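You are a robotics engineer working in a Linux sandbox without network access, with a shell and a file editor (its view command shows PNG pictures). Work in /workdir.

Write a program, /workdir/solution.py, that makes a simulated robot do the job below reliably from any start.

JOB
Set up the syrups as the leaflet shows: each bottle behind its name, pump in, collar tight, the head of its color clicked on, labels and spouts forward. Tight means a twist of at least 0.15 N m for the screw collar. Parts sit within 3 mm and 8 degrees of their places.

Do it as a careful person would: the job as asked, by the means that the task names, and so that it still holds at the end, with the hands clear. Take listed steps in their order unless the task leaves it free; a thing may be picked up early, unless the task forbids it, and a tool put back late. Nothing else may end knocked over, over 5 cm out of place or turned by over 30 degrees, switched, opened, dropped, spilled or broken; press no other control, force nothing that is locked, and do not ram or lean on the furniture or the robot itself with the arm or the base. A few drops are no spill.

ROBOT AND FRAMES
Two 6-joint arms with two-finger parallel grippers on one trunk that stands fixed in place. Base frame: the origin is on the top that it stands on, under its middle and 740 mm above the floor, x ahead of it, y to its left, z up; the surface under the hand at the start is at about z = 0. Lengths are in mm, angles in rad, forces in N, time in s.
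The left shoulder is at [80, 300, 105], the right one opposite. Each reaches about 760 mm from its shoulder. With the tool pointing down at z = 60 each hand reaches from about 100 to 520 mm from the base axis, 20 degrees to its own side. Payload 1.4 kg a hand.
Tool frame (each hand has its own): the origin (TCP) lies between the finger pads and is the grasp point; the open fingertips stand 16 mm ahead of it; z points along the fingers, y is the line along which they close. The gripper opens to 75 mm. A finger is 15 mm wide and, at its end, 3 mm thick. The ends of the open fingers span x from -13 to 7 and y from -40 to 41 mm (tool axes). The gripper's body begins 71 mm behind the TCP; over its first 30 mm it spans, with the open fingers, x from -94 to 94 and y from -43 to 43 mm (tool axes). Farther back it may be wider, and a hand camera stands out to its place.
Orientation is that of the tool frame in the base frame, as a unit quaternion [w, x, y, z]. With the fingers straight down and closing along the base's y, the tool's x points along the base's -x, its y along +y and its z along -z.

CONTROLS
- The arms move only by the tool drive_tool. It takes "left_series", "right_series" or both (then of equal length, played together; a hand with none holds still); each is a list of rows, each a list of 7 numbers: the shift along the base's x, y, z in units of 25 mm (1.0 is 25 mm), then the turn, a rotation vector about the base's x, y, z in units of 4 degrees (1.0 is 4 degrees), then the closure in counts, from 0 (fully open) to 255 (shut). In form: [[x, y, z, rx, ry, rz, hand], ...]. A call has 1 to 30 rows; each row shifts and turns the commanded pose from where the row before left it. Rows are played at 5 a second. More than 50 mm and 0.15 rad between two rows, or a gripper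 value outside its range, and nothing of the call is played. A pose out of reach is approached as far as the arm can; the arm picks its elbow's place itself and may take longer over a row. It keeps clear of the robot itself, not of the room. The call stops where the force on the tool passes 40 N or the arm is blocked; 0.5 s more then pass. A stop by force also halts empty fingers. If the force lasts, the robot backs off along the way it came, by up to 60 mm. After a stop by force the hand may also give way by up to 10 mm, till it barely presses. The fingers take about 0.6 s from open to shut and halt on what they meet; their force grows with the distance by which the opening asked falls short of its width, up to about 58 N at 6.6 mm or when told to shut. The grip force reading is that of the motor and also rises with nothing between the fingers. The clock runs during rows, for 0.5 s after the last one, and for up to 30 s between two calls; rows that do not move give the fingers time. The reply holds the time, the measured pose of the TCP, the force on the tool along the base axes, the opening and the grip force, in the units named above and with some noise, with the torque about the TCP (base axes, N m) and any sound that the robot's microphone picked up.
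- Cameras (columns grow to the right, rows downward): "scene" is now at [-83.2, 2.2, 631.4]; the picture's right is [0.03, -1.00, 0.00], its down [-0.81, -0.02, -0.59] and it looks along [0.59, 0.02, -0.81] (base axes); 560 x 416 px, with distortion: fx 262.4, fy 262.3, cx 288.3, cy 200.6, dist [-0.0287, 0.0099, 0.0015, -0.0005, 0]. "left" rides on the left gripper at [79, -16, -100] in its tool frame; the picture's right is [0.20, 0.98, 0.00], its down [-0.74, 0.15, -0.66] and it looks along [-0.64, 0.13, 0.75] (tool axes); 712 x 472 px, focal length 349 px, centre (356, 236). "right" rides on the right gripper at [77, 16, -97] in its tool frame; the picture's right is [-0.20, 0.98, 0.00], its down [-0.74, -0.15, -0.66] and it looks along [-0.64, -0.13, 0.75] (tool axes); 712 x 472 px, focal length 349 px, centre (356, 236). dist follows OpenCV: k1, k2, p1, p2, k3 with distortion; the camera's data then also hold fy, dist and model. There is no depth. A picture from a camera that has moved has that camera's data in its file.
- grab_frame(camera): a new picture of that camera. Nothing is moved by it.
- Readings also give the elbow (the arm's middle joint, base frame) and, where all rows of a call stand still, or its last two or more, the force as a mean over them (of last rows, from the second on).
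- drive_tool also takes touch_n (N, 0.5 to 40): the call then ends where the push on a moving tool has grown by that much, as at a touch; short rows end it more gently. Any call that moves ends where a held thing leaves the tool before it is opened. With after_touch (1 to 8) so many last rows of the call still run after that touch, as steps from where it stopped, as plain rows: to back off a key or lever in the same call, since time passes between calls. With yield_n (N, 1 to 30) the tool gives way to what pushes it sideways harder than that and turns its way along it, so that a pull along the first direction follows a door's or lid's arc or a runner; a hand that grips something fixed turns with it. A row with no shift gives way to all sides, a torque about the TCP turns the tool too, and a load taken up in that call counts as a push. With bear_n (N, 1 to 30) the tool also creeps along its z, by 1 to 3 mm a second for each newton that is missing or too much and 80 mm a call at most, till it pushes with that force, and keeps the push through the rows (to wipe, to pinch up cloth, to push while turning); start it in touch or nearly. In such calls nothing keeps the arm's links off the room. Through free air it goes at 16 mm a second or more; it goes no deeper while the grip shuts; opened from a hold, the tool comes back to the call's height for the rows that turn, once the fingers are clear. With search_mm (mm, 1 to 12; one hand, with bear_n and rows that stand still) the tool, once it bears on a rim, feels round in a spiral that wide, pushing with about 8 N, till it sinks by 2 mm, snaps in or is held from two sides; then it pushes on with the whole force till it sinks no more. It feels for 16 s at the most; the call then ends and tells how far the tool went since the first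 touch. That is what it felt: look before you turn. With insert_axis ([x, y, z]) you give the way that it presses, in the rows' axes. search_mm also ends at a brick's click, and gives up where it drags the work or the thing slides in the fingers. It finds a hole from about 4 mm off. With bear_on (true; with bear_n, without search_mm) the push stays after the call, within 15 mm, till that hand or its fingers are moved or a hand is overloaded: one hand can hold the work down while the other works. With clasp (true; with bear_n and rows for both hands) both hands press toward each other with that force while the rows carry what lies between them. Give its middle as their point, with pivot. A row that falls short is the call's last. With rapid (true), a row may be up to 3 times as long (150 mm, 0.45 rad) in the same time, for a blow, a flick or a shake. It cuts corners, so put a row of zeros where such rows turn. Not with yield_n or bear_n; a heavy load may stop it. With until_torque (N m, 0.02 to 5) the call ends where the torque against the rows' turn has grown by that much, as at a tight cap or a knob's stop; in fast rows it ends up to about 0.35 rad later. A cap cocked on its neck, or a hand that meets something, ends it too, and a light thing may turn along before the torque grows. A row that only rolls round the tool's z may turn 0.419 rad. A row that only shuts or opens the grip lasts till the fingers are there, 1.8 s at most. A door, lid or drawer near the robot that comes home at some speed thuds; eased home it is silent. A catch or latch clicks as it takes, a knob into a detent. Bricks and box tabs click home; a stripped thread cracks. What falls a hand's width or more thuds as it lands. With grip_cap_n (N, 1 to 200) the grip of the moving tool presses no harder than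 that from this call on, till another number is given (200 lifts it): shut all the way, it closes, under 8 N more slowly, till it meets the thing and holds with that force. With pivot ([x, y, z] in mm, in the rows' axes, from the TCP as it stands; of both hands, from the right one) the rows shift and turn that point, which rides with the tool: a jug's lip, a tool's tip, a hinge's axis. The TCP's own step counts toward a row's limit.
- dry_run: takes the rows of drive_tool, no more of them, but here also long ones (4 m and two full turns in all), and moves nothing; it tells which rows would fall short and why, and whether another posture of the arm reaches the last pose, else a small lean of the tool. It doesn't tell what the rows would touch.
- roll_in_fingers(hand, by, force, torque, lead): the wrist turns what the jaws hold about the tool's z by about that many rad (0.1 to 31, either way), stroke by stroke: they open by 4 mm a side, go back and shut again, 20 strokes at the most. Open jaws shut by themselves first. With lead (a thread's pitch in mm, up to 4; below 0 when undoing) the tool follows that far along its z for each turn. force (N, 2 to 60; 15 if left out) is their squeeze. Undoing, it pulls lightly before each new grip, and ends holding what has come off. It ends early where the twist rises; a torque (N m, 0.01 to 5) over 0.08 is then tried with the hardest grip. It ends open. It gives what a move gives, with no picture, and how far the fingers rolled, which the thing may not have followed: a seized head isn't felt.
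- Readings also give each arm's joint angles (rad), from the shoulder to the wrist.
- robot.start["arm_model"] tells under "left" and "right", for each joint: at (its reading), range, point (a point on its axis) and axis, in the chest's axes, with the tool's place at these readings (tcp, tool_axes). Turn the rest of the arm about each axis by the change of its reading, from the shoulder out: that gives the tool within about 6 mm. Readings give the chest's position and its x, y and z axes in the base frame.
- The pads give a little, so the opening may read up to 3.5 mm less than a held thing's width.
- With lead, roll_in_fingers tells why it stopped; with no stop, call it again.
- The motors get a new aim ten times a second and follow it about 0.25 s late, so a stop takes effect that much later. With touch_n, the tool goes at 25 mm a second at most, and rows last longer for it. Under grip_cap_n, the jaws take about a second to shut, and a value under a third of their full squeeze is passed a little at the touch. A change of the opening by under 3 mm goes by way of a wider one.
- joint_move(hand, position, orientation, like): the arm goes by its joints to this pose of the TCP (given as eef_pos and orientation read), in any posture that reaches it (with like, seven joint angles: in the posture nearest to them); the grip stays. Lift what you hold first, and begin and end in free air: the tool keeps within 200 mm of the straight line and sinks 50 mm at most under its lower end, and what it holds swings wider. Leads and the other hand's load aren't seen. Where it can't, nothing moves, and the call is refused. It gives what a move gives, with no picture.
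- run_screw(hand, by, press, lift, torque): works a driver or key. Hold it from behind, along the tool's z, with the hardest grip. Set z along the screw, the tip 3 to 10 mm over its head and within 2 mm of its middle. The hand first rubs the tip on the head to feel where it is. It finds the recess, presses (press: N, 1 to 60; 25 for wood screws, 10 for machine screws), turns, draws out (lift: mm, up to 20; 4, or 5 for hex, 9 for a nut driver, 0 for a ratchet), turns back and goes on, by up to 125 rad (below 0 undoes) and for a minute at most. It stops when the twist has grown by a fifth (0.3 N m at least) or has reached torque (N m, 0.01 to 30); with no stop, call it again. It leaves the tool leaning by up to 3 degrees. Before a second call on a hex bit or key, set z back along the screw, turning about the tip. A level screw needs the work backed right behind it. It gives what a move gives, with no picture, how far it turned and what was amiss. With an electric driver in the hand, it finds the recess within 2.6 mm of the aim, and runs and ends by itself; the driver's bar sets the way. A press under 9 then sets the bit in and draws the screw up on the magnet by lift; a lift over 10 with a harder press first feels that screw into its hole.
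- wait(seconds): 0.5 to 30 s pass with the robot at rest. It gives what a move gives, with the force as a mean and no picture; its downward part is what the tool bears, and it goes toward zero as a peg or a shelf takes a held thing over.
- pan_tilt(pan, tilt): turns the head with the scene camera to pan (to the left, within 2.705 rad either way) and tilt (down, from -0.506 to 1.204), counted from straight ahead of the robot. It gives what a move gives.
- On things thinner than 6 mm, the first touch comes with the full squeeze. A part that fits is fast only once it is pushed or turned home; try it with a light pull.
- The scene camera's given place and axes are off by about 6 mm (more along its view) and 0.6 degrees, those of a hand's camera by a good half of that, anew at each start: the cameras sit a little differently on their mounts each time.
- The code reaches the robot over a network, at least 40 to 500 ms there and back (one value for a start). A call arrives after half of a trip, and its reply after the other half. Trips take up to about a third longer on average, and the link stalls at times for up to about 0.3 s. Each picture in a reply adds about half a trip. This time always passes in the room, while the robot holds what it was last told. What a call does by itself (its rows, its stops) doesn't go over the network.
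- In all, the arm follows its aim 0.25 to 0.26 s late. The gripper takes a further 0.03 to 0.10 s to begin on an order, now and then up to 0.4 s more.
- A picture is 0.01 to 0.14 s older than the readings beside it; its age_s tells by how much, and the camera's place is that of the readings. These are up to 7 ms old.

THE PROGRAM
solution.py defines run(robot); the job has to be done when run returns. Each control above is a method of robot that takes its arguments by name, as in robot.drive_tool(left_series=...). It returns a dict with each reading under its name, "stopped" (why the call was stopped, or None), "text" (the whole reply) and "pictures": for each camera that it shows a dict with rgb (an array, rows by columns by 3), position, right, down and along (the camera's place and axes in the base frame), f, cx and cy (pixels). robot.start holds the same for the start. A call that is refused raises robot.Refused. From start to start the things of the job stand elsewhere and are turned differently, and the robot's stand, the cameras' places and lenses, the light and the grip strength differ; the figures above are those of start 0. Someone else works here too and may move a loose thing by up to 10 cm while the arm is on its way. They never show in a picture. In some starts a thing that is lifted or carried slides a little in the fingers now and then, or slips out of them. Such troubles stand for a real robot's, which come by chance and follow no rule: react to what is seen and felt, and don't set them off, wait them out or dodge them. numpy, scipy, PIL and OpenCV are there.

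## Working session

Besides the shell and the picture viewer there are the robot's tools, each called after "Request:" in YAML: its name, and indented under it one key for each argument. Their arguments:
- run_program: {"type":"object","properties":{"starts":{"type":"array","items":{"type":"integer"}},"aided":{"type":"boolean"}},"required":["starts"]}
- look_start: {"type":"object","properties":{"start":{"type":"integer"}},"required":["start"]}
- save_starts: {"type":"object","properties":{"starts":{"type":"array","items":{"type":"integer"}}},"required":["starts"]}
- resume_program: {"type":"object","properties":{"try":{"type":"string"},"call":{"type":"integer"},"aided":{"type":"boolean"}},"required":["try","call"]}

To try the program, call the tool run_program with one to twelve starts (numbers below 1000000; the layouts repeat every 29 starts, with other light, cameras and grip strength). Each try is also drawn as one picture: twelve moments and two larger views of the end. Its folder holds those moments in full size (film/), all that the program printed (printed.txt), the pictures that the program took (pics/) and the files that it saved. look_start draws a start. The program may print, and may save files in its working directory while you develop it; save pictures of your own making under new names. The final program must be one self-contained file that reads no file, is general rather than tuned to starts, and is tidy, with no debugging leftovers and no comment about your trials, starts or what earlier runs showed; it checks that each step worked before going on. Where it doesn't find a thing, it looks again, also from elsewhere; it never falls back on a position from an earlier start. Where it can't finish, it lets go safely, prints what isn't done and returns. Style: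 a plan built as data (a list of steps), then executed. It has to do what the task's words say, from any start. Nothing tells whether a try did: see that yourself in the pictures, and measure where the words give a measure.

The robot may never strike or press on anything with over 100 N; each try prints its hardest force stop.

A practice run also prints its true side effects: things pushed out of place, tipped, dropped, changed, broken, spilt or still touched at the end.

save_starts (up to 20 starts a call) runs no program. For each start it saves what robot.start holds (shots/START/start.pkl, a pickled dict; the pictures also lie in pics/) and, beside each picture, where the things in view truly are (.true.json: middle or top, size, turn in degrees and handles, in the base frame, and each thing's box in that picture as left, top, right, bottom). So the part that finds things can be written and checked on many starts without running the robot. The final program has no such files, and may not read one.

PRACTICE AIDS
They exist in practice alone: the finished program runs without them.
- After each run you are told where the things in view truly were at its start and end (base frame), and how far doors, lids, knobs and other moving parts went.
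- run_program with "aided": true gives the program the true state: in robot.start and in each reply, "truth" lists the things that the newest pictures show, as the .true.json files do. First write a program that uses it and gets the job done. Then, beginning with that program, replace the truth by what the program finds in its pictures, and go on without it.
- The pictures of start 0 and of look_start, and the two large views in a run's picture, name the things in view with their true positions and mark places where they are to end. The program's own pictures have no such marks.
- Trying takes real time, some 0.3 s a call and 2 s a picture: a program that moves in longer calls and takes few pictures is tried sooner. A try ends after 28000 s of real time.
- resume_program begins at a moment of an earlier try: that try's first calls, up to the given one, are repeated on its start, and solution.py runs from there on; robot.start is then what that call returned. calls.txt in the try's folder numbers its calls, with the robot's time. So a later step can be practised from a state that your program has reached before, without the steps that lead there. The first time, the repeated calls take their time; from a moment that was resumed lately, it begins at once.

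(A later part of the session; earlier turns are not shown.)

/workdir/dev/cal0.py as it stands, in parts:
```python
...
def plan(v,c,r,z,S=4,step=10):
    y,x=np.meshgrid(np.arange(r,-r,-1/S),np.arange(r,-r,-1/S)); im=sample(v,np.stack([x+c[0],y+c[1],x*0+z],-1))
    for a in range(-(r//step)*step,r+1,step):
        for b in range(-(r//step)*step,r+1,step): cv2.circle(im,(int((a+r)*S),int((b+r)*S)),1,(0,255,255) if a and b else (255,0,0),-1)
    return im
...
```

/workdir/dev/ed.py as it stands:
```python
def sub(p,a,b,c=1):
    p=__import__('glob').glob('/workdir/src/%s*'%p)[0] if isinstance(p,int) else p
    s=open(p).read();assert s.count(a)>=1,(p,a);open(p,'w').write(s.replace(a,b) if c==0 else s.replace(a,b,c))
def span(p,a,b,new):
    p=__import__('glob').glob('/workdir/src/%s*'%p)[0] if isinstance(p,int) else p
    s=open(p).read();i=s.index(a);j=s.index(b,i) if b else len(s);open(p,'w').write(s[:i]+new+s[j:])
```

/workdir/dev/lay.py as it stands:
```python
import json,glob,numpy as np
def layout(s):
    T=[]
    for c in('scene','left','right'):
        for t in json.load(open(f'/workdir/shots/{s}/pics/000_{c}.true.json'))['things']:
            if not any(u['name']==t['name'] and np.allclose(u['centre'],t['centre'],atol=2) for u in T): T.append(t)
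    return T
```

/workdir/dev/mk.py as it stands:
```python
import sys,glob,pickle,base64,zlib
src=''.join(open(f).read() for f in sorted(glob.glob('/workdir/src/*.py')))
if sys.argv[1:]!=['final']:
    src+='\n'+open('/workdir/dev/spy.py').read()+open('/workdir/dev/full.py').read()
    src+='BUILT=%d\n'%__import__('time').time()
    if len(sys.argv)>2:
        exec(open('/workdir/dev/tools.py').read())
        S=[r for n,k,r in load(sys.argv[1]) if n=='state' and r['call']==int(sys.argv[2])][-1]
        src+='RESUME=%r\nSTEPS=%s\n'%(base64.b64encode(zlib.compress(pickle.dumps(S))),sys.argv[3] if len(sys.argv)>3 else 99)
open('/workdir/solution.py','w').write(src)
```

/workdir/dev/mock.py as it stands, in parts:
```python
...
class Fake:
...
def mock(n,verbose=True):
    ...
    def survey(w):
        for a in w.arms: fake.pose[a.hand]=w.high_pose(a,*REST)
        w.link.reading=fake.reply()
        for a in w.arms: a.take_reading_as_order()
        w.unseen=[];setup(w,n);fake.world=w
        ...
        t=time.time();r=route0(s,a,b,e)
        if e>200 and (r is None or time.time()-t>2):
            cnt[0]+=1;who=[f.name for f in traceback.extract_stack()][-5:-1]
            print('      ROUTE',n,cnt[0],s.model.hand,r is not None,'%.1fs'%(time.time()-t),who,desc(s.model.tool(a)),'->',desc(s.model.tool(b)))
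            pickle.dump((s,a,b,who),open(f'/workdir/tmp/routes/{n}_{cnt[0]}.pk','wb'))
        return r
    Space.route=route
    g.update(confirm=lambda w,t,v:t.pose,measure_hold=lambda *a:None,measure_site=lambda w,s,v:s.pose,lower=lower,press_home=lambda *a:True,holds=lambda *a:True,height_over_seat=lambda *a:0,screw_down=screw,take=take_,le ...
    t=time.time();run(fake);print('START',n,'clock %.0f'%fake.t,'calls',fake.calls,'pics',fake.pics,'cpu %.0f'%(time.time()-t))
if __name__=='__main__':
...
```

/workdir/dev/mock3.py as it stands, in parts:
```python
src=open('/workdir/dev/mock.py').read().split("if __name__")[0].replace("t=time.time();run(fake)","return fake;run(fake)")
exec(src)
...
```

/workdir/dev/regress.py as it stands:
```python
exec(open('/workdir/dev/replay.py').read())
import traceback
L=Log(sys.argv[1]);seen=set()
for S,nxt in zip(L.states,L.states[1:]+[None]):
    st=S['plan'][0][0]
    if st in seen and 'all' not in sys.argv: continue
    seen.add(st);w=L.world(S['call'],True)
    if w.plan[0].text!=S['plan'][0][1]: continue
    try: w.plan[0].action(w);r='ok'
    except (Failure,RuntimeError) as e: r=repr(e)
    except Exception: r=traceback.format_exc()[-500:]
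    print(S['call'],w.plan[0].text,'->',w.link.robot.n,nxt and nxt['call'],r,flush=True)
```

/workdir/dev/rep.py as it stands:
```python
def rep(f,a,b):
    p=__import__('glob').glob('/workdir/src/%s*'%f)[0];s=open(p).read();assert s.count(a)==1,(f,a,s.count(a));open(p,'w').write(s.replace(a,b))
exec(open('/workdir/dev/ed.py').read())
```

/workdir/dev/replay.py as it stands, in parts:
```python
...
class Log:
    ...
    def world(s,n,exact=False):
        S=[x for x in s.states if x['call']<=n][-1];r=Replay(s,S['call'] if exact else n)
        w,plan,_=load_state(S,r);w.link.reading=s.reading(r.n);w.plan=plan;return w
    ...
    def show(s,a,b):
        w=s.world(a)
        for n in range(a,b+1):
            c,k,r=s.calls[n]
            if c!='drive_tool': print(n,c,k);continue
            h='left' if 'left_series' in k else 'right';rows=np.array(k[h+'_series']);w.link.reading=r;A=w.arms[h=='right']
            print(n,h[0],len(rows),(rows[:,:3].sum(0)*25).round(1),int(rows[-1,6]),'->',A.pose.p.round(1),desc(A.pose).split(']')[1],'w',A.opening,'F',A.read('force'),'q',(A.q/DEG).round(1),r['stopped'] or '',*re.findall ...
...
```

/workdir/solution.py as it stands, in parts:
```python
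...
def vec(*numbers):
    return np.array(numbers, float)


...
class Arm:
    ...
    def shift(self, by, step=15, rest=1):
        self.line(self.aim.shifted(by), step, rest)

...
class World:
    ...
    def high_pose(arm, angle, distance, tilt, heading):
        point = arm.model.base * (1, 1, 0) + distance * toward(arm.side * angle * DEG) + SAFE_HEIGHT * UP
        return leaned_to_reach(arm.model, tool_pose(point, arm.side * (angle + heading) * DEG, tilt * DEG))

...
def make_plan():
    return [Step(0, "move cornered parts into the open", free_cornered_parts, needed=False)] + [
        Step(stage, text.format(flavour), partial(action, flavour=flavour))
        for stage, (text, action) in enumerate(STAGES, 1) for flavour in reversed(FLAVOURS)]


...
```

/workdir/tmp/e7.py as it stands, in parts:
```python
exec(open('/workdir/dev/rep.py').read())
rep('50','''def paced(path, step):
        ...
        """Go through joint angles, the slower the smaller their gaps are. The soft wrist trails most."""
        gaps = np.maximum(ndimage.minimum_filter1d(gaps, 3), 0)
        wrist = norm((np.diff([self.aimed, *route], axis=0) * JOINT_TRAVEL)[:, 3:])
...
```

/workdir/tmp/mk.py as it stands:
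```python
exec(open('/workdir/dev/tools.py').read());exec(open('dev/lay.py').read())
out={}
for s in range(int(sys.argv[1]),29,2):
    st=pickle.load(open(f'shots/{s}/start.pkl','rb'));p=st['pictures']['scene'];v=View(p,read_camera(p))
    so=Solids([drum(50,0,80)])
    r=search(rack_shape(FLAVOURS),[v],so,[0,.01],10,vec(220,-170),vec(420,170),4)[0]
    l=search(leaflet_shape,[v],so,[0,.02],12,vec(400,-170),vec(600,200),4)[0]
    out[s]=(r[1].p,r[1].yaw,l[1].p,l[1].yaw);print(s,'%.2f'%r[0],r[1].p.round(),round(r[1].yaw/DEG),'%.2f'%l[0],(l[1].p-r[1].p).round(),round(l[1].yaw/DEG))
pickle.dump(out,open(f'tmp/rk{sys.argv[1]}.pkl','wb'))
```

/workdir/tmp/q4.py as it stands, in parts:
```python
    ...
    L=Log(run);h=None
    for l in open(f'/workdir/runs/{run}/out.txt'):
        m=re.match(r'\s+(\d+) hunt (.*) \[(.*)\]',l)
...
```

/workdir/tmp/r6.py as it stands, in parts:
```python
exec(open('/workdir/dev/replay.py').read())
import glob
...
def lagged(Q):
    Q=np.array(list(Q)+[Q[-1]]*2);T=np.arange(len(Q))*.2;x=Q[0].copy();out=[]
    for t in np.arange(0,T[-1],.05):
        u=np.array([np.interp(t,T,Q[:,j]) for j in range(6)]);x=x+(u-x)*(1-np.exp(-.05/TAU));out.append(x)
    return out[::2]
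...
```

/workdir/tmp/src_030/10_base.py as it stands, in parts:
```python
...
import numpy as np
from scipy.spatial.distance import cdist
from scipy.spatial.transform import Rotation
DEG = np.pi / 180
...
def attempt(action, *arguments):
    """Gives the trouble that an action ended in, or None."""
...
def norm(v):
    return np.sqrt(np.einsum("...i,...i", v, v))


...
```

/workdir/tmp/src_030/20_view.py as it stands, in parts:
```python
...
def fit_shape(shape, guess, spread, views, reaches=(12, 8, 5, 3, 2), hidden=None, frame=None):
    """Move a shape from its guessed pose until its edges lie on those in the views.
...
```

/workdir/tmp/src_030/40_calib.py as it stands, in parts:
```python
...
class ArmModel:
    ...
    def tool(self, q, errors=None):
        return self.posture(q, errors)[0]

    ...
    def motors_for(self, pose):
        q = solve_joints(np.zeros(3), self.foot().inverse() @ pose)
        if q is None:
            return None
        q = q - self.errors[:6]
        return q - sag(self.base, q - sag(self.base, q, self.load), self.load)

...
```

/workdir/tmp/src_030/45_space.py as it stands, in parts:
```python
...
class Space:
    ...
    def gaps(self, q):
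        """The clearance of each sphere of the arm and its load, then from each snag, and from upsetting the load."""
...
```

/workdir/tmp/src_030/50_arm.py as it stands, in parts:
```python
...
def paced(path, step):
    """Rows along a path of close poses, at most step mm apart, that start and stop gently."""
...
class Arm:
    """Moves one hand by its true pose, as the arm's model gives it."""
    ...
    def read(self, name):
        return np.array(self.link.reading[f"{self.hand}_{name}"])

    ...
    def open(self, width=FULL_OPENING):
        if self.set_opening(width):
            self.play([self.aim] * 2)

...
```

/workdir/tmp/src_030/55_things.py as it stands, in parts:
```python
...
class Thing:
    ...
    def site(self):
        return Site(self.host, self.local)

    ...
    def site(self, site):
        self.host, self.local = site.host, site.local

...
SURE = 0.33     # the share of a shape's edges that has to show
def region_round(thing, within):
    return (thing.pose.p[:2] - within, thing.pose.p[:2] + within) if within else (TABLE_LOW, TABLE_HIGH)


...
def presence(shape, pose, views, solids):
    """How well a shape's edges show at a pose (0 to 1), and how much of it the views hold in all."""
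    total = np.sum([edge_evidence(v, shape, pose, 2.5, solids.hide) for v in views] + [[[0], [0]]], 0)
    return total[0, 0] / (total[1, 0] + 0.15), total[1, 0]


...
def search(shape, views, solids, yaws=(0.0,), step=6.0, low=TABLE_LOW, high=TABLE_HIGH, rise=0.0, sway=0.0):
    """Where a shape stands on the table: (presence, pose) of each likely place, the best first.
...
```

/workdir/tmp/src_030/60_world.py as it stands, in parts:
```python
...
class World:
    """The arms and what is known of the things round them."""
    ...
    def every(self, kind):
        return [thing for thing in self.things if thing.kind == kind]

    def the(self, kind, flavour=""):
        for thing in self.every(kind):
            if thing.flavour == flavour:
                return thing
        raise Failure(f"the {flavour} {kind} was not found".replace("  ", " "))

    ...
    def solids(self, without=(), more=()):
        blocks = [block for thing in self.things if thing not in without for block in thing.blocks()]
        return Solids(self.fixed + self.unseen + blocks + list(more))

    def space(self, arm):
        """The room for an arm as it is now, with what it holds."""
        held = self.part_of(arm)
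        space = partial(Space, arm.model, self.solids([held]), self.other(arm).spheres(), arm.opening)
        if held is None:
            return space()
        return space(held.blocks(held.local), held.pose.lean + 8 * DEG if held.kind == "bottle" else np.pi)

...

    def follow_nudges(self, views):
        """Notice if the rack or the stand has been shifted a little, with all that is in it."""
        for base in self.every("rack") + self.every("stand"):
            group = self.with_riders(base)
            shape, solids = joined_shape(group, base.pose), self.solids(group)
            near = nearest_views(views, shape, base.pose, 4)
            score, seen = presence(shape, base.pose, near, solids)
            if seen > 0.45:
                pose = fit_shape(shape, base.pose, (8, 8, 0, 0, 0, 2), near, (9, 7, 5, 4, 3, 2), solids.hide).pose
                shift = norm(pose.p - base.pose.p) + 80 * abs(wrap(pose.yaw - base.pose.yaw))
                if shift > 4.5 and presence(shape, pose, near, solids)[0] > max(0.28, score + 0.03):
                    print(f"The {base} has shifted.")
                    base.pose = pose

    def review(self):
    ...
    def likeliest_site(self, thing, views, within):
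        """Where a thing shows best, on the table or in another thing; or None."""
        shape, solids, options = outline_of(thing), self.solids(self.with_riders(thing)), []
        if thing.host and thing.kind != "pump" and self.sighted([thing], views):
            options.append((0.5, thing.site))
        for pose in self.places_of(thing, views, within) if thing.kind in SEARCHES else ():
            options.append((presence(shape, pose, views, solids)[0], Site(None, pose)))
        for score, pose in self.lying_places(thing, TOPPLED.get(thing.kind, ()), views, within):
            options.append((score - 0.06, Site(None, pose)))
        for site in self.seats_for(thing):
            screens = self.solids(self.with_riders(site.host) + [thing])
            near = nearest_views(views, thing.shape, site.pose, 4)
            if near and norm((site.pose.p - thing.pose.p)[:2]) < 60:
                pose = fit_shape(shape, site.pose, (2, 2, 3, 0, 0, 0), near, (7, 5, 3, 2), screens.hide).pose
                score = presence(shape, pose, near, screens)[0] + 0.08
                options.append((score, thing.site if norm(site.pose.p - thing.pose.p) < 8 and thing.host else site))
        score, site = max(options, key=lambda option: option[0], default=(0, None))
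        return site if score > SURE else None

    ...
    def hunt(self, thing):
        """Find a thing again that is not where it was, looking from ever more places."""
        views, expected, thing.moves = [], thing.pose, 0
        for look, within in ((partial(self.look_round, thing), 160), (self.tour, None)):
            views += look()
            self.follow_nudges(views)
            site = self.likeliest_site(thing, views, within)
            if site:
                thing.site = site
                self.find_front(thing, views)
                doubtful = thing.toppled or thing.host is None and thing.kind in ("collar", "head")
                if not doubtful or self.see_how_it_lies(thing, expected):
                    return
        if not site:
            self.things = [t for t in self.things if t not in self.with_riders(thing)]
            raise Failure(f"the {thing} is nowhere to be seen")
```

```bash
cd /workdir; cat > tmp/e8.py <<'E'
exec(open('/workdir/dev/rep.py').read())
rep('60','''    def follow_nudges(self, views):
        """Notice if the rack or the stand has been shifted a little, with all that is in it."""
''','''    def follow_nudges(self, views, within=0):
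        """Notice if the rack or the stand has shifted, with all that is in it: a little, or within so many mm."""
''')
rep('60','''                pose = fit_shape(shape, base.pose, (8, 8, 0, 0, 0, 2), near, (9, 7, 5, 4, 3, 2), solids.hide).pose
''','''                pose = fit_shape(shape, base.pose, (8, 8, 0, 0, 0, 2), near, (9, 7, 5, 4, 3, 2), solids.hide).pose
                if within and presence(shape, pose, near, solids)[0] < SURE:
                    yaws = base.pose.yaw + np.arange(-15, 16, 3) * DEG
                    places = search(shape, near, solids, yaws, 8, *region_round(base, within))
                    pose = next((place for shown, place in places if shown > max(SURE, score + 0.1)), pose)
''')
rep('60',"            self.follow_nudges(views)\n","            self.follow_nudges(views, 110)\n")
rep('60',"            if near and norm((site.pose.p - thing.pose.p)[:2]) < 60:","            if near and (thing.kind == \"bottle\" or norm((site.pose.p - thing.pose.p)[:2]) < 60):")
E
python tmp/e8.py; cat > tmp/r7.py <<'E'
exec(open('/workdir/dev/replay.py').read())
np.set_printoptions(suppress=True,linewidth=200,precision=2)
for run in sys.argv[1:]:
    L=Log(run);hunts=[int(l.split()[0]) for l in open(f'runs/{run}/out.txt') if ' hunt ' in l]
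    for n in hunts[:2]:
        S=[x for x in L.states if x['call']<n][-1];w=L.world(S['call'],True);tr=attempt(w.plan[0].action,w)
        t0=time.process_time();r0=w.the('rack').pose;m=attempt(recover,w,tr) if tr else None;r=w.the('rack').pose
        print(run,n,repr(tr),repr(m),w.link.robot.n,'rack',r.p-r0.p,round((r.yaw-r0.yaw)/DEG,1),[(b.flavour,bool(b.host),b.pose.p.round()) for b in w.every('bottle')],'%.0fs'%(time.process_time()-t0),flush=True)
E
(OMP_NUM_THREADS=1 python tmp/r7.py 030_start354 030_start357 030_start360 > tmp/o1.txt 2>&1 & OMP_NUM_THREADS=1 python tmp/r7.py 030_start369 > tmp/o2.txt 2>&1; wait); cut -c1-420 tmp/o1.txt tmp/o2.txt | head -20; grep -h " found " runs/030_start{357,360,369}/out.txt
```

```text
The rack has shifted.
030_start354 688 Missing('the lavender bottle is not where it should be') None 694 rack [  9.09 -20.     0.  ] -6.5 [('lemon', True, array([296.,  61.,  16.])), ('raspberry', True, array([287., -19.,  16.])), ('mint', True, array([278., -98.,  16.])), ('lavender', True, array([ 269., -178.,   16.]))] 42s
030_start357 165 Failure('the grip was lost') None 173 rack [0. 0. 0.] 0.0 [('lemon', False, array([595., 238.,   0.])), ('raspberry', False, array([373., 205.,   0.])), ('mint', True, array([ 387., -186.,   16.])), ('lavender', True, array([ 387., -266.,   16.]))] 32s
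030_start360 117 Failure('the grip was lost') None 124 rack [0. 0. 0.] 0.0 [('lemon', False, array([461., 426.,   0.])), ('raspberry', False, array([300., 328.,   0.])), ('mint', False, array([370., 143.,   0.])), ('lavender', True, array([ 279., -108.,   16.]))] 40s
030_start369 149 Failure('the grip was lost') None 156 rack [0. 0. 0.] 0.0 [('lemon', False, array([442., 397.,   0.])), ('raspberry', False, array([398., 317.,   0.])), ('mint', False, array([483., 150.,   0.])), ('lavender', True, array([ 368., -158.,   16.]))] 27s
030_start369 254 Failure('the grip was lost') None 261 rack [0. 0. 0.] 0.0 [('lemon', True, array([369.,  82.,  16.])), ('raspberry', True, array([369.,   2.,  16.])), ('mint', False, array([476., 157.,   0.])), ('lavender', True, array([ 368., -158.,   16.]))] 30s
    173 found raspberry bottle None [373. 205.   0.] 
    124 found mint bottle None [370. 143.   0.] 
    156 found mint bottle None [483. 150.   0.] 
    261 found mint bottle None [476. 157.   0.] 
```

```bash
cd /workdir; cat > tmp/r8.py <<'E'
exec(open('/workdir/dev/replay.py').read())
np.set_printoptions(suppress=True,linewidth=200,precision=1)
for run,n in (('030_start357',165),('030_start360',117),('030_start369',149),('030_start369',254)):
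    L=Log(run);L.show(n-4,n-1)
E
python tmp/r8.py | cut -c1-220; grep -h -A3 "close_on mint bottle" runs/030_start369/out.txt | cut -c1-120 | head -14; sed -i 's/^from scipy.spatial.distance import cdist/from scipy.ndimage import minimum_filter1d\nfrom scipy.spatial.distance import cdist/' src/10_base.py; sed -i 's/ndimage.minimum_filter1d/minimum_filter1d/' tmp/e7.py; python tmp/e7.py; python dev/lint.py | head
```

```text
161 l 3 [-0. -0. -0.] 255 -> [382.  205.7 143.2]  h-21 t54 w 26.7 F [1.6 0.6 0. ] q [-13.9 -25.3 134.2  15.9   4.8   4.4] 
162 l 7 [-1.4  0.3 35.3] 255 -> [384.  205.  181.1]  h-21 t55 w 0.1 F [ 0.4 -0.3  1.7] q [-13.8 -25.3 125.9  23.7   4.9   4.4] stopped in row 7 (left hand): the held thing left the tool; the commanded pose is now the mea
163 wait {'seconds': 1.0}
164 l 2 [-0. -0. -0.] 102 -> [384.  205.  180.9]  h-21 t55 w 44.6 F [0.8 0.2 0.4] q [-13.8 -25.3 126.   23.6   4.9   4.4] 
113 l 3 [-0. -0. -0.] 255 -> [377.3 139.7 144. ]  h-36 t61 w 26.7 F [ 1.5 -0.1  3.1] q [-21.9 -21.4 136.7   3.   12.    3.8] 
114 l 7 [-1.9  0.8 34.1] 255 -> [377.8 139.  181.7]  h-36 t62 w 0.2 F [ 1.   0.7 -0.1] q [-21.9 -22.7 129.4  10.9  12.1   3.6] stopped in row 7 (left hand): the held thing left the tool; the commanded pose is now the mea
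115 wait {'seconds': 1.0}
116 l 2 [-0. -0. -0.] 102 -> [377.8 139.  181.7]  h-36 t62 w 45.0 F [0.6 0.4 0.1] q [-21.9 -22.7 129.4  10.9  12.1   3.6] 
145 l 7 [-2.2  0.4 35.3] 255 -> [486.7 152.1 175.4]  h-33 t54 w 0.0 F [ 0.4  0.6 -0.7] q [-13.5   9.   97.5  23.2  17.7  15. ] stopped in row 7 (left hand): the held thing left the tool; the commanded pose is now the mea
146 wait {'seconds': 1.0}
147 l 2 [-0. -0. -0.] 102 -> [486.7 152.1 175.4]  h-33 t54 w 44.6 F [ 0.2 -0.1 -0.2] q [-13.5   9.   97.5  23.2  17.7  15. ] 
148 l 10 [-42.4  25.8  34.4] 102 -> [447.5 178.4 211.3]  h-33 t54 w 44.6 F [ 4.2 -2.2  1.6] q [-10.8  -0.3  99.2  31.5  19.7  16.6] 
250 l 3 [-0. -0. -0.] 255 -> [481.1 151.5 141.6]  h-31 t54 w 26.7 F [-3.8  1.8 -0.2] q [-14.6   8.3 106.3  14.5  14.8  13.1] 
251 l 7 [-2.1  0.4 35. ] 255 -> [481.9 151.8 177.9]  h-31 t54 w 0.1 F [ 0.  -0.7  0.5] q [-14.6   7.5  98.9  22.7  14.4  12.8] stopped in row 7 (left hand): the held thing left the tool; the commanded pose is now the mea
252 wait {'seconds': 1.0}
253 l 2 [-0. -0. -0.] 102 -> [482.  151.9 177.9]  h-31 t54 w 45.1 F [0.5 0.2 0.2] q [-14.6   7.5  98.8  22.7  14.4  12.8] 
    137 close_on mint bottle left [486. 150. 142.] h-34 t54
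    139 confirm mint bottle [0.7 1.1 0.2] [ 0.  0. -0.] 
    142 confirm mint bottle [-0.9 -1.5  0.3] [ 0.  0. -0.] 
    144 closed 26.8 [ 0.4 -0.1 -0.1] [-0.   0.1  0. ]
--
    243 close_on mint bottle left [481. 151. 142.] h-31 t54
    245 confirm mint bottle [0.3 2.1 0.1] [0. 0. 0.] 
    247 confirm mint bottle [-1.  -1.9  0.2] [0. 0. 0.] 
    250 closed 26.7 [ 0.7  0.3 -0.4] [ 0.3 -0.2 -0.1]
--
    262 close_on mint bottle left [474. 158. 142.] h-23 t54
    265 confirm mint bottle [ 0.6 -1.9  0.1] [ 0.  0. -0.] 
    270 confirm mint bottle [0.2 0.4 0.7] [0. 0. 0.] 
    271 closed 26.4 [ 0.6 -0.8 -0.3] [-0.1  0.   0. ]
unused top run
unused local finger_shape eye
unused local rack_shape eye
unused local leaflet_shape eye
unused local stopover site
2850 lines
```

```bash
cd /workdir; cat > tmp/r9.py <<'E'
import re,glob,numpy as np
rows=[]
for f in sorted(glob.glob('runs/0[23][0458]_start*/out.txt')):
    T=open(f).read().split('\n');out=[]
    for i,l in enumerate(T):
        m=re.search(r'close_on \w+ bottle (\w).* t(\d+)',l)
        if not m: continue
        w=None;res=None
        for k in T[i+1:i+9]:
            if 'closed' in k and not w: w=k.split()[2]
            elif 'grip was lost' in k: res='LOST';break
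            elif ' hold ' in k: v=re.findall(r'-?\d+\.\d*',k);res='%.0f/%.0f'%(float(v[2]),np.hypot(float(v[3]),float(v[4])));break
            elif k.startswith('>>') or 'swing' in k: break
        if res and w: out.append('%s%s:%s:%s'%(m[1],m[2],w,res))
    lost=[re.sub('Could not (.*): the.*',r'\1',l)[:22] for l in T if 'grip was lost' in l and 'stand the' not in l]
    if out: print(f[5:-8].replace('start',''),*out[:7],lost or '')
E
python tmp/r9.py | cut -c1-170 | tail -48; grep -n "NECK\|def bottle_shape" -A0 src/30_shapes.py | head; sed -n '/^def bottle_shape/,/^def /p' src/30_shapes.py | head -16; grep -n -A6 "^FINGER_PIECES" src/*.py | cut -d- -f3-
```

```text
020_0 r61:26.7:-1/1 r61:25.8:-1/1 l54:26.7:-1/0 l54:26.1:1/0 
020_14 r61:26.1:-1/1 l54:26.5:-1/1 l54:26.5:1/1 l54:26.3:-1/1 
020_20 l54:26.4:0/1 l61:25.7:0/1 l61:26.7:1/1 r54:26.3:1/0 
020_3 r61:26.7:0/0 
024_10 l54:26.5:1/0 
024_18 r61:26.3:1/0 
024_23 l61:25.7:-0/1 
024_62 l54:25.5:1/0 
025_116 l61:25.6:-2/3 l54:26.4:-0/0 l61:26.7:-1/1 l61:26.2:1/0 
025_117 l68:25.9:-1/0 l54:26.3:1/0 l61:25.7:0/0 l61:25.8:-1/0 
025_118 l61:26.1:0/0 l61:26.8:-0/1 l61:26.5:-2/0 l61:26.8:2/1 
025_120 l40:25.2:-3/5 l61:26.6:0/1 l61:26.6:1/0 l61:26.3:LOST l61:26.2:0/0 ['slip a collar over the']
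025_126 l61:26.4:-1/0 l54:26.3:0/2 l61:26.6:-1/0 l54:25.5:-1/1 
025_129 l61:26.0:1/1 l54:25.2:0/0 l54:25.2:0/0 l61:26.1:1/0 
025_130 l61:26.6:-2/0 l54:26.2:-1/1 l54:26.7:-0/0 l61:26.3:-0/0 
025_133 r61:26.7:1/1 r54:26.9:1/0 l61:26.5:1/1 l61:25.3:0/1 
025_134 l61:26.6:1/0 l54:26.4:0/0 l54:26.3:0/1 l54:26.4:-2/1 
025_139 r54:26.9:2/1 l54:26.4:0/1 l61:26.7:1/0 l61:25.8:0/1 
025_141 l61:26.4:1/1 l61:26.1:0/0 l54:26.5:0/0 l61:26.5:1/0 
025_144 l54:26.5:1/1 l54:26.0:-0/0 l68:25.5:1/1 l61:26.2:-0/1 
028_302 l61:26.2:LOST 
030_351 r61:26.5:1/1 r61:26.5:0/1 l61:26.7:0/1 l54:26.7:0/0 
030_354 l54:26.3:1/0 l61:26.4:-1/1 l61:26.1:0/0 l61:26.1:0/0 
030_355 r54:25.2:1/0 l61:26.3:1/1 l61:26.8:-2/1 
030_356 l68:26.1:0/0 l54:26.4:0/0 l54:26.5:-0/0 l61:26.5:0/1 
030_357 r61:25.6:0/1 r54:25.7:-2/1 l54:26.7:LOST l61:26.7:1/1 l54:26.5:-0/0 
030_360 l61:26.1:1/1 l61:26.7:LOST l61:26.9:-4/1 l61:26.0:-0/0 l54:25.9:2/0 
030_363 l61:26.5:0/1 l61:26.7:0/1 l61:26.3:0/0 l54:26.7:-0/0 
030_364 r61:25.4:1/1 r61:26.6:-1/1 l54:26.6:1/0 l61:26.2:-0/0 
030_368 r54:26.2:1/1 l61:26.5:-1/0 l61:25.3:-1/0 l61:26.3:-1/1 
030_369 l61:25.8:0/0 l54:26.8:LOST l61:26.5:0/1 l61:26.0:0/1 l54:26.7:LOST l54:26.4:-1/0 
030_370 l61:26.4:0/0 l54:26.7:-0/1 l61:25.9:0/1 l61:26.5:0/0 
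9:BOTTLE_RADIUS, BOTTLE_HEIGHT, NECK_RADIUS = 26.0, 155.0, 14.0
--
64:def bottle_shape(name):
def bottle_shape(name):
    sleeve = sleeve_shape(name)
    return lambda eye: (sleeve(eye) + side_edges(eye, 24.1, 99, 108, "any", 3)
                        + [end_edge(eye, 23.8, 110, 1, "any", 10)] + side_edges(eye, 13.4, 135, 153, "any", 4))


def collar_shape(eye):
src/20_view.py:8:FINGER_PIECES = (
    [(6, 0, 16), (-7, 0, 16), (6, 3, 16), (-13, 0, 7), (6, 0, -9), (-27, 0, -9), (6, 7, -9)],
    [(6, 0, -9), (-27, 1, -9), (6, 7, -9), (-75, 3, -62), (6, 3, -62), (6, 24, -50), (6, 25, -66)],
)
PALM_CORNERS = [(x, y, z) for x in (6, -88) for y in (-52, 52) for z in (-62, -90)]
```

```bash
cd /workdir; cat > tmp/m4.py <<'E'
exec(open('/workdir/dev/mock.py').read().split("if __name__")[0])
exec('TAU=vec'+open('/workdir/tmp/r6.py').read().split('TAU=vec')[1].split('if __name__')[0])
R=[];play0=Arm.play;cruise0=Arm.cruise;cap=[None];fly0=World.fly;W=[None];old=[0,0]
def play(a,poses,**k): cap[0]=[a.aimed]+[a.model.motors_for(p) for p in poses];play0(a,poses,**k)
def fly(w,*a): W[0]=w;return fly0(w,*a)
def cruise(a,route,gaps,m):
    S=W[0].space(a);old[0]+=len(paced([a.aim]+[a.model.tool(q) for q in route],np.clip(8+.7*np.array(gaps),8,m)))+2
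    cruise0(a,route,gaps,m);Q=cap[0];old[1]+=len(Q)-1
    if min(gaps)<35: g=min(S.gaps(q).min() for q in lagged(Q));p=min(S.gaps(q).min() for q in Q);R.append((g/max(p,1),g,p,len(Q)))
Arm.play=play;Arm.cruise=cruise;World.fly=fly
mock(int(sys.argv[1]));print('ROWS old/new',old);print('LAG',*['%.0f/%.0f(%d)'%r[1:] for r in sorted(R) if r[2]>4][:10])
E
(OMP_NUM_THREADS=1 python tmp/m4.py 6 > tmp/o1.txt 2>&1 & OMP_NUM_THREADS=1 python tmp/m4.py 16 > tmp/o2.txt 2>&1; wait); grep -h -E "Could|Error|START|ROWS|LAG|All" tmp/o1.txt tmp/o2.txt | cut -c1-200 | head -20; grep -h START tmp/mock/{6,16}.txt
```

```text
All four syrups are set up.
START 6 clock 1206 calls 501 pics 252 cpu 167
ROWS old/new [1755, 2333]
LAG -1000/26(24) 16/22(21) 24/32(24) 16/21(22) 17/22(28) 20/24(13) 17/20(22) 15/18(15) 17/21(24) 19/22(21)
All four syrups are set up.
START 16 clock 1129 calls 489 pics 245 cpu 122
ROWS old/new [1647, 2050]
LAG -1000/22(33) 13/21(21) 16/21(27) 16/20(19) 14/18(17) 16/21(44) 18/22(30) 18/21(14) 20/24(15) 18/20(38)
START 6 clock 1064 calls 477 pics 251 cpu 127
START 16 clock 1032 calls 469 pics 245 cpu 104
```

```bash
cd /workdir; cat > tmp/m5.py <<'E'
exec(open('/workdir/dev/mock.py').read().split("if __name__")[0].replace("t=time.time();run(fake)","return fake;run(fake)"))
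fake=mock(6);w=World(fake);w.survey();a=w.arms[0];p0=a.pose;CAUGHT_LAG=-1
tr=attempt(w.fly,a,w.high_pose(a,0,300,20,0));print(repr(tr),p0.p.round(),a.pose.p.round(),fake.rows);CAUGHT_LAG=25;print(attempt(recover,w,tr),attempt(w.park,a))
a.shift(vec(2,0,0));print(attempt(w.park,a),fake.rows)
E
(OMP_NUM_THREADS=1 python tmp/m5.py 2>&1 | tail -5; python dev/lint.py) & OMP_NUM_THREADS=1 python dev/regress.py 030_start351 2>&1 | cut -c1-200 | tail -10; wait; python dev/mk.py final; python -c "
import solution;print(len(solution.make_plan()))"; awk 'length>120' solution.py | head; tail -5 solution.py; grep -n -i -E "spy|open\(\"|truth|pickle" solution.py | head; cp -r src tmp/src_031
```

```text
Failure('the left arm was stopped: it caught on something') [174. 543. 232.] [173. 542. 232.] 35
None None
None 43
unused top run
unused local finger_shape eye
unused local rack_shape eye
unused local leaflet_shape eye
unused local stopover site
2850 lines
63 stand the lavender bottle behind its name -> 108 108 ok
242 turn the lavender label forward -> 245 261 RuntimeError('diverged at 245: drive_tool vs grab_frame')
273 put a pump into the lavender bottle -> 338 338 ok
517 slip a collar over the lavender pump -> 561 561 ok
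694 screw the lavender collar tight -> 761 761 ok
983 bring the lavender label back to the front -> 986 1005 RuntimeError('diverged at 986: drive_tool vs grab_frame')
1031 click the lavender head on -> 1036 1067 RuntimeError('diverged at 1036: drive_tool vs grab_frame')
1181 see that the lavender spout and label face forward -> 1186 1188 RuntimeError('diverged at 1186: drive_tool vs grab_frame')
33
    clear_hands(world)
    for step in undone:
        print(f"Not done: {step.text}.")
    if not undone:
        print("All four syrups are set up.")
```

Request:
run_program:
  starts: [586,596,604,606,607,585,591,599,584,580,590,603]

```text
start 586: the program ran to its end; ended at 2242 s after 1285 calls; force stops 0; side effects: none; picture: runs/031_start586/film.png
truly, at the start (base frame, mm): lemon syrup bottle middle [330.0, 355.0, 78.0], turned 136.0 degrees; syrup pump middle [501.0, -303.0, 94.0], turned -113.0 degrees; raspberry syrup bottle middle [304.0, 266.0, 78.0], turned 21.0 degrees; syrup pump middle [481.0, -349.0, 94.0], turned -113.0 degrees; mint syrup bottle middle [397.0, 175.0, 78.0], turned -105.0 degrees; syrup pump middle [462.0, -395.0, 94.0], turned -113.0 degrees; lavender syrup bottle middle [318.0, 186.0, 78.0], turned -93.0 degrees; syrup pump middle [443.0, -441.0, 94.0], turned -113.0 degrees; screw collar middle [185.0, -204.0, 10.0], turned -100.0 degrees; pump head middle [154.0, -62.0, 12.0], turned -118.0 degrees; screw collar middle [286.0, -272.0, 10.0], turned -70.0 degrees; pump head middle [112.0, 30.0, 12.0], turned -83.0 degrees; screw collar middle [206.0, -431.0, 10.0], turned -80.0 degrees; pump head middle [96.0, -135.0, 12.0], turned 172.0 degrees; screw collar middle [336.0, -345.0, 10.0], turned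 -91.0 degrees; pump head middle [177.0, 47.0, 12.0], turned -180.0 degrees
truly, at the end (base frame, mm): lemon syrup bottle middle [284.0, 80.0, 94.0], turned -89.0 degrees; syrup pump middle [284.0, 81.0, 130.0], turned -42.0 degrees; raspberry syrup bottle middle [285.0, -1.0, 94.0], turned -89.0 degrees; syrup pump middle [285.0, 0.0, 130.0], turned -61.0 degrees; mint syrup bottle middle [285.0, -80.0, 94.0], turned -92.0 degrees; syrup pump middle [284.0, -80.0, 130.0], turned -63.0 degrees; lavender syrup bottle middle [285.0, -161.0, 94.0], turned -88.0 degrees; syrup pump middle [286.0, -161.0, 130.0], turned -60.0 degrees; screw collar middle [284.0, 80.0, 168.0], turned -98.0 degrees; pump head middle [270.0, 80.0, 215.0], turned -90.0 degrees; screw collar middle [285.0, -80.0, 168.0], turned -25.0 degrees; pump head middle [271.0, 0.0, 215.0], turned -91.0 degrees; screw collar middle [285.0, -1.0, 168.0], turned 39.0 degrees; pump head middle [270.0, -81.0, 214.0], turned -88.0 degrees; screw collar middle [285.0, -161.0, 168.0], turned -62.0 degrees; pump head middle [272.0, -161.0, 215.0], turned -90.0 degrees
Done: move cornered parts into the open.
Done: stand the lavender bottle behind its name.
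Done: stand the mint bottle behind its name.
Done: stand the raspberry bottle behind its name.
Done: stand the lemon bottle behind its name.
Done: turn the lavender label forward.
Done: turn the mint label forward.
Done: turn the raspberry label forward.
Done: turn the lemon label forward.
Done: put a pump into the lavender bottle.
Done: put a pump into the mint bottle.
Done: put a pump into the raspberry bottle.
Done: put a pump into the lemon bottle.
Done: slip a collar over the lavender pump.
Done: slip a collar over the mint pump.
Done: slip a collar over the raspberry pump.
Done: slip a collar over the lemon pump.
Done: screw the lavender collar tight.
Done: screw the mint collar tight.
Done: screw the raspberry collar tight.
Done: screw the lemon collar tight.
Done: bring the lavender label back to the front.
Done: bring the mint label back to the front.
Done: bring the raspberry label back to the front.
Done: bring the lemon label back to the front.
Done: click the lavender head on.
Done: click the mint head on.
Done: click the raspberry head on.
Done: click the lemon head on.
Done: see that the lavender spout and label face forward.
Done: see that the mint spout and label face forward.
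Done: see that the raspberry spout and label face forward.
Done: see that the lemon spout and label face forward.
All four syrups are set up.

start 596: the program ran to its end; ended at 2069 s after 1247 calls; force stops 0; side effects: none; picture: runs/031_start596/film.png
truly, at the start (base frame, mm): lemon syrup bottle middle [444.0, 372.0, 78.0], turned 140.0 degrees; syrup pump middle [478.0, -430.0, 94.0], turned -60.0 degrees; raspberry syrup bottle middle [431.0, 210.0, 78.0], turned -77.0 degrees; syrup pump middle [502.0, -473.0, 94.0], turned -60.0 degrees; mint syrup bottle middle [495.0, 128.0, 78.0], turned -86.0 degrees; syrup pump middle [527.0, -516.0, 94.0], turned -60.0 degrees; lavender syrup bottle middle [361.0, 115.0, 78.0], turned -102.0 degrees; syrup pump middle [552.0, -560.0, 94.0], turned -60.0 degrees; screw collar middle [483.0, -231.0, 10.0], turned -123.0 degrees; pump head middle [257.0, -177.0, 12.0], turned -114.0 degrees; screw collar middle [477.0, -334.0, 10.0], turned -105.0 degrees; pump head middle [163.0, -123.0, 12.0], turned -50.0 degrees; screw collar middle [259.0, -356.0, 10.0], turned -119.0 degrees; pump head middle [257.0, -283.0, 12.0], turned -86.0 degrees; screw collar middle [260.0, -525.0, 10.0], turned -81.0 degrees; pump head middle [274.0, -42.0, 12.0], turned -118.0 degrees
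truly, at the end (base frame, mm): lemon syrup bottle middle [384.0, -21.0, 94.0], turned -90.0 degrees; syrup pump middle [384.0, -261.0, 130.0], turned -32.0 degrees; raspberry syrup bottle middle [384.0, -101.0, 94.0], turned -89.0 degrees; syrup pump middle [385.0, -181.0, 130.0], turned -20.0 degrees; mint syrup bottle middle [385.0, -180.0, 94.0], turned -89.0 degrees; syrup pump middle [384.0, -101.0, 130.0], turned -13.0 degrees; lavender syrup bottle middle [384.0, -261.0, 94.0], turned -91.0 degrees; syrup pump middle [384.0, -21.0, 130.0], turned -26.0 degrees; screw collar middle [384.0, -261.0, 168.0], turned -52.0 degrees; pump head middle [370.0, -20.0, 215.0], turned -93.0 degrees; screw collar middle [384.0, -21.0, 168.0], turned 18.0 degrees; pump head middle [370.0, -101.0, 215.0], turned -90.0 degrees; screw collar middle [384.0, -101.0, 168.0], turned -62.0 degrees; pump head middle [371.0, -181.0, 214.0], turned -90.0 degrees; screw collar middle [385.0, -180.0, 168.0], turned -10.0 degrees; pump head middle [370.0, -261.0, 215.0], turned -90.0 degrees
Done: move cornered parts into the open.
Done: stand the lavender bottle behind its name.
Done: stand the mint bottle behind its name.
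Done: stand the raspberry bottle behind its name.
Done: stand the lemon bottle behind its name.
Done: turn the lavender label forward.
Done: turn the mint label forward.
Done: turn the raspberry label forward.
Done: turn the lemon label forward.
Done: put a pump into the lavender bottle.
Done: put a pump into the mint bottle.
Done: put a pump into the raspberry bottle.
Done: put a pump into the lemon bottle.
The collar has been moved.
Could not slip a collar over the lavender pump: things have been moved.
Done: slip a collar over the mint pump.
Done: slip a collar over the raspberry pump.
Done: slip a collar over the lemon pump.
Done: slip a collar over the lavender pump.
Done: screw the lavender collar tight.
Done: screw the mint collar tight.
Done: screw the raspberry collar tight.
Done: screw the lemon collar tight.
Done: bring the lavender label back to the front.
Done: bring the mint label back to the front.
Done: bring the raspberry label back to the front.
Done: bring the lemon label back to the front.
Done: click the lavender head on.
Done: click the mint head on.
Done: click the raspberry head on.
Done: click the lemon head on.
Done: see that the lavender spout and label face forward.
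Done: see that the mint spout and label face forward.
Done: see that the raspberry spout and label face forward.
Done: see that the lemon spout and label face forward.
All four syrups are set up.

start 604: the program ran to its end; ended at 2717 s after 1289 calls; force stops 0; side effects: none; picture: runs/031_start604/film.png
truly, at the start (base frame, mm): lemon syrup bottle middle [368.0, 367.0, 78.0], turned -166.0 degrees; syrup pump middle [470.0, -297.0, 94.0], turned -80.0 degrees; raspberry syrup bottle middle [457.0, 309.0, 78.0], turned -109.0 degrees; syrup pump middle [479.0, -346.0, 94.0], turned -80.0 degrees; mint syrup bottle middle [448.0, 119.0, 78.0], turned -81.0 degrees; syrup pump middle [488.0, -396.0, 94.0], turned -80.0 degrees; lavender syrup bottle middle [349.0, 213.0, 78.0], turned -78.0 degrees; syrup pump middle [497.0, -445.0, 94.0], turned -80.0 degrees; screw collar middle [245.0, -250.0, 10.0], turned -83.0 degrees; pump head middle [170.0, -106.0, 12.0], turned -62.0 degrees; screw collar middle [344.0, -297.0, 10.0], turned -66.0 degrees; pump head middle [191.0, 68.0, 12.0], turned -67.0 degrees; screw collar middle [241.0, -316.0, 10.0], turned -61.0 degrees; pump head middle [226.0, -179.0, 12.0], turned 22.0 degrees; screw collar middle [361.0, -391.0, 10.0], turned -101.0 degrees; pump head middle [199.0, -37.0, 12.0], turned -167.0 degrees
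truly, at the end (base frame, mm): lemon syrup bottle middle [334.0, 79.0, 94.0], turned -92.0 degrees; syrup pump middle [335.0, -160.0, 130.0], turned -51.0 degrees; raspberry syrup bottle middle [334.0, -1.0, 94.0], turned -89.0 degrees; syrup pump middle [335.0, -81.0, 130.0], turned -28.0 degrees; mint syrup bottle middle [335.0, -81.0, 94.0], turned -88.0 degrees; syrup pump middle [334.0, -1.0, 130.0], turned -27.0 degrees; lavender syrup bottle middle [335.0, -160.0, 94.0], turned -89.0 degrees; syrup pump middle [334.0, 79.0, 130.0], turned -31.0 degrees; screw collar middle [334.0, -1.0, 168.0], turned -113.0 degrees; pump head middle [320.0, 79.0, 215.0], turned -90.0 degrees; screw collar middle [335.0, -81.0, 168.0], turned -40.0 degrees; pump head middle [320.0, -1.0, 215.0], turned -90.0 degrees; screw collar middle [334.0, 79.0, 168.0], turned 33.0 degrees; pump head middle [321.0, -80.0, 215.0], turned -91.0 degrees; screw collar middle [335.0, -160.0, 168.0], turned -63.0 degrees; pump head middle [321.0, -160.0, 216.0], turned -90.0 degrees
Done: move cornered parts into the open.
Done: stand the lavender bottle behind its name.
Done: stand the mint bottle behind its name.
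Done: stand the raspberry bottle behind its name.
Could not stand the lemon bottle behind its name: the grip was lost.
Done: stand the lemon bottle behind its name.
Done: turn the lavender label forward.
Done: turn the mint label forward.
Done: turn the raspberry label forward.
Done: turn the lemon label forward.
Done: put a pump into the lavender bottle.
Done: put a pump into the mint bottle.
Done: put a pump into the raspberry bottle.
Done: put a pump into the lemon bottle.
Done: slip a collar over the lavender pump.
Done: slip a collar over the mint pump.
Done: slip a collar over the raspberry pump.
Done: slip a collar over the lemon pump.
Done: screw the lavender collar tight.
Done: screw the mint collar tight.
Done: screw the raspberry collar tight.
Done: screw the lemon collar tight.
Done: bring the lavender label back to the front.
Done: bring the mint label back to the front.
Done: bring the raspberry label back to the front.
Done: bring the lemon label back to the front.
The lavender head has been moved.
Could not click the lavender head on: things have been moved.
Done: click the mint head on.
Done: click the raspberry head on.
Done: click the lemon head on.
Done: click the lavender head on.
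Done: see that the lavender spout and label face forward.
Done: see that the mint spout and label face forward.
Done: see that the raspberry spout and label face forward.
Done: see that the lemon spout and label face forward.
All four syrups are set up.

start 606: the program ran to its end; ended at 2085 s after 1266 calls; force stops 0; side effects: none; picture: runs/031_start606/film.png
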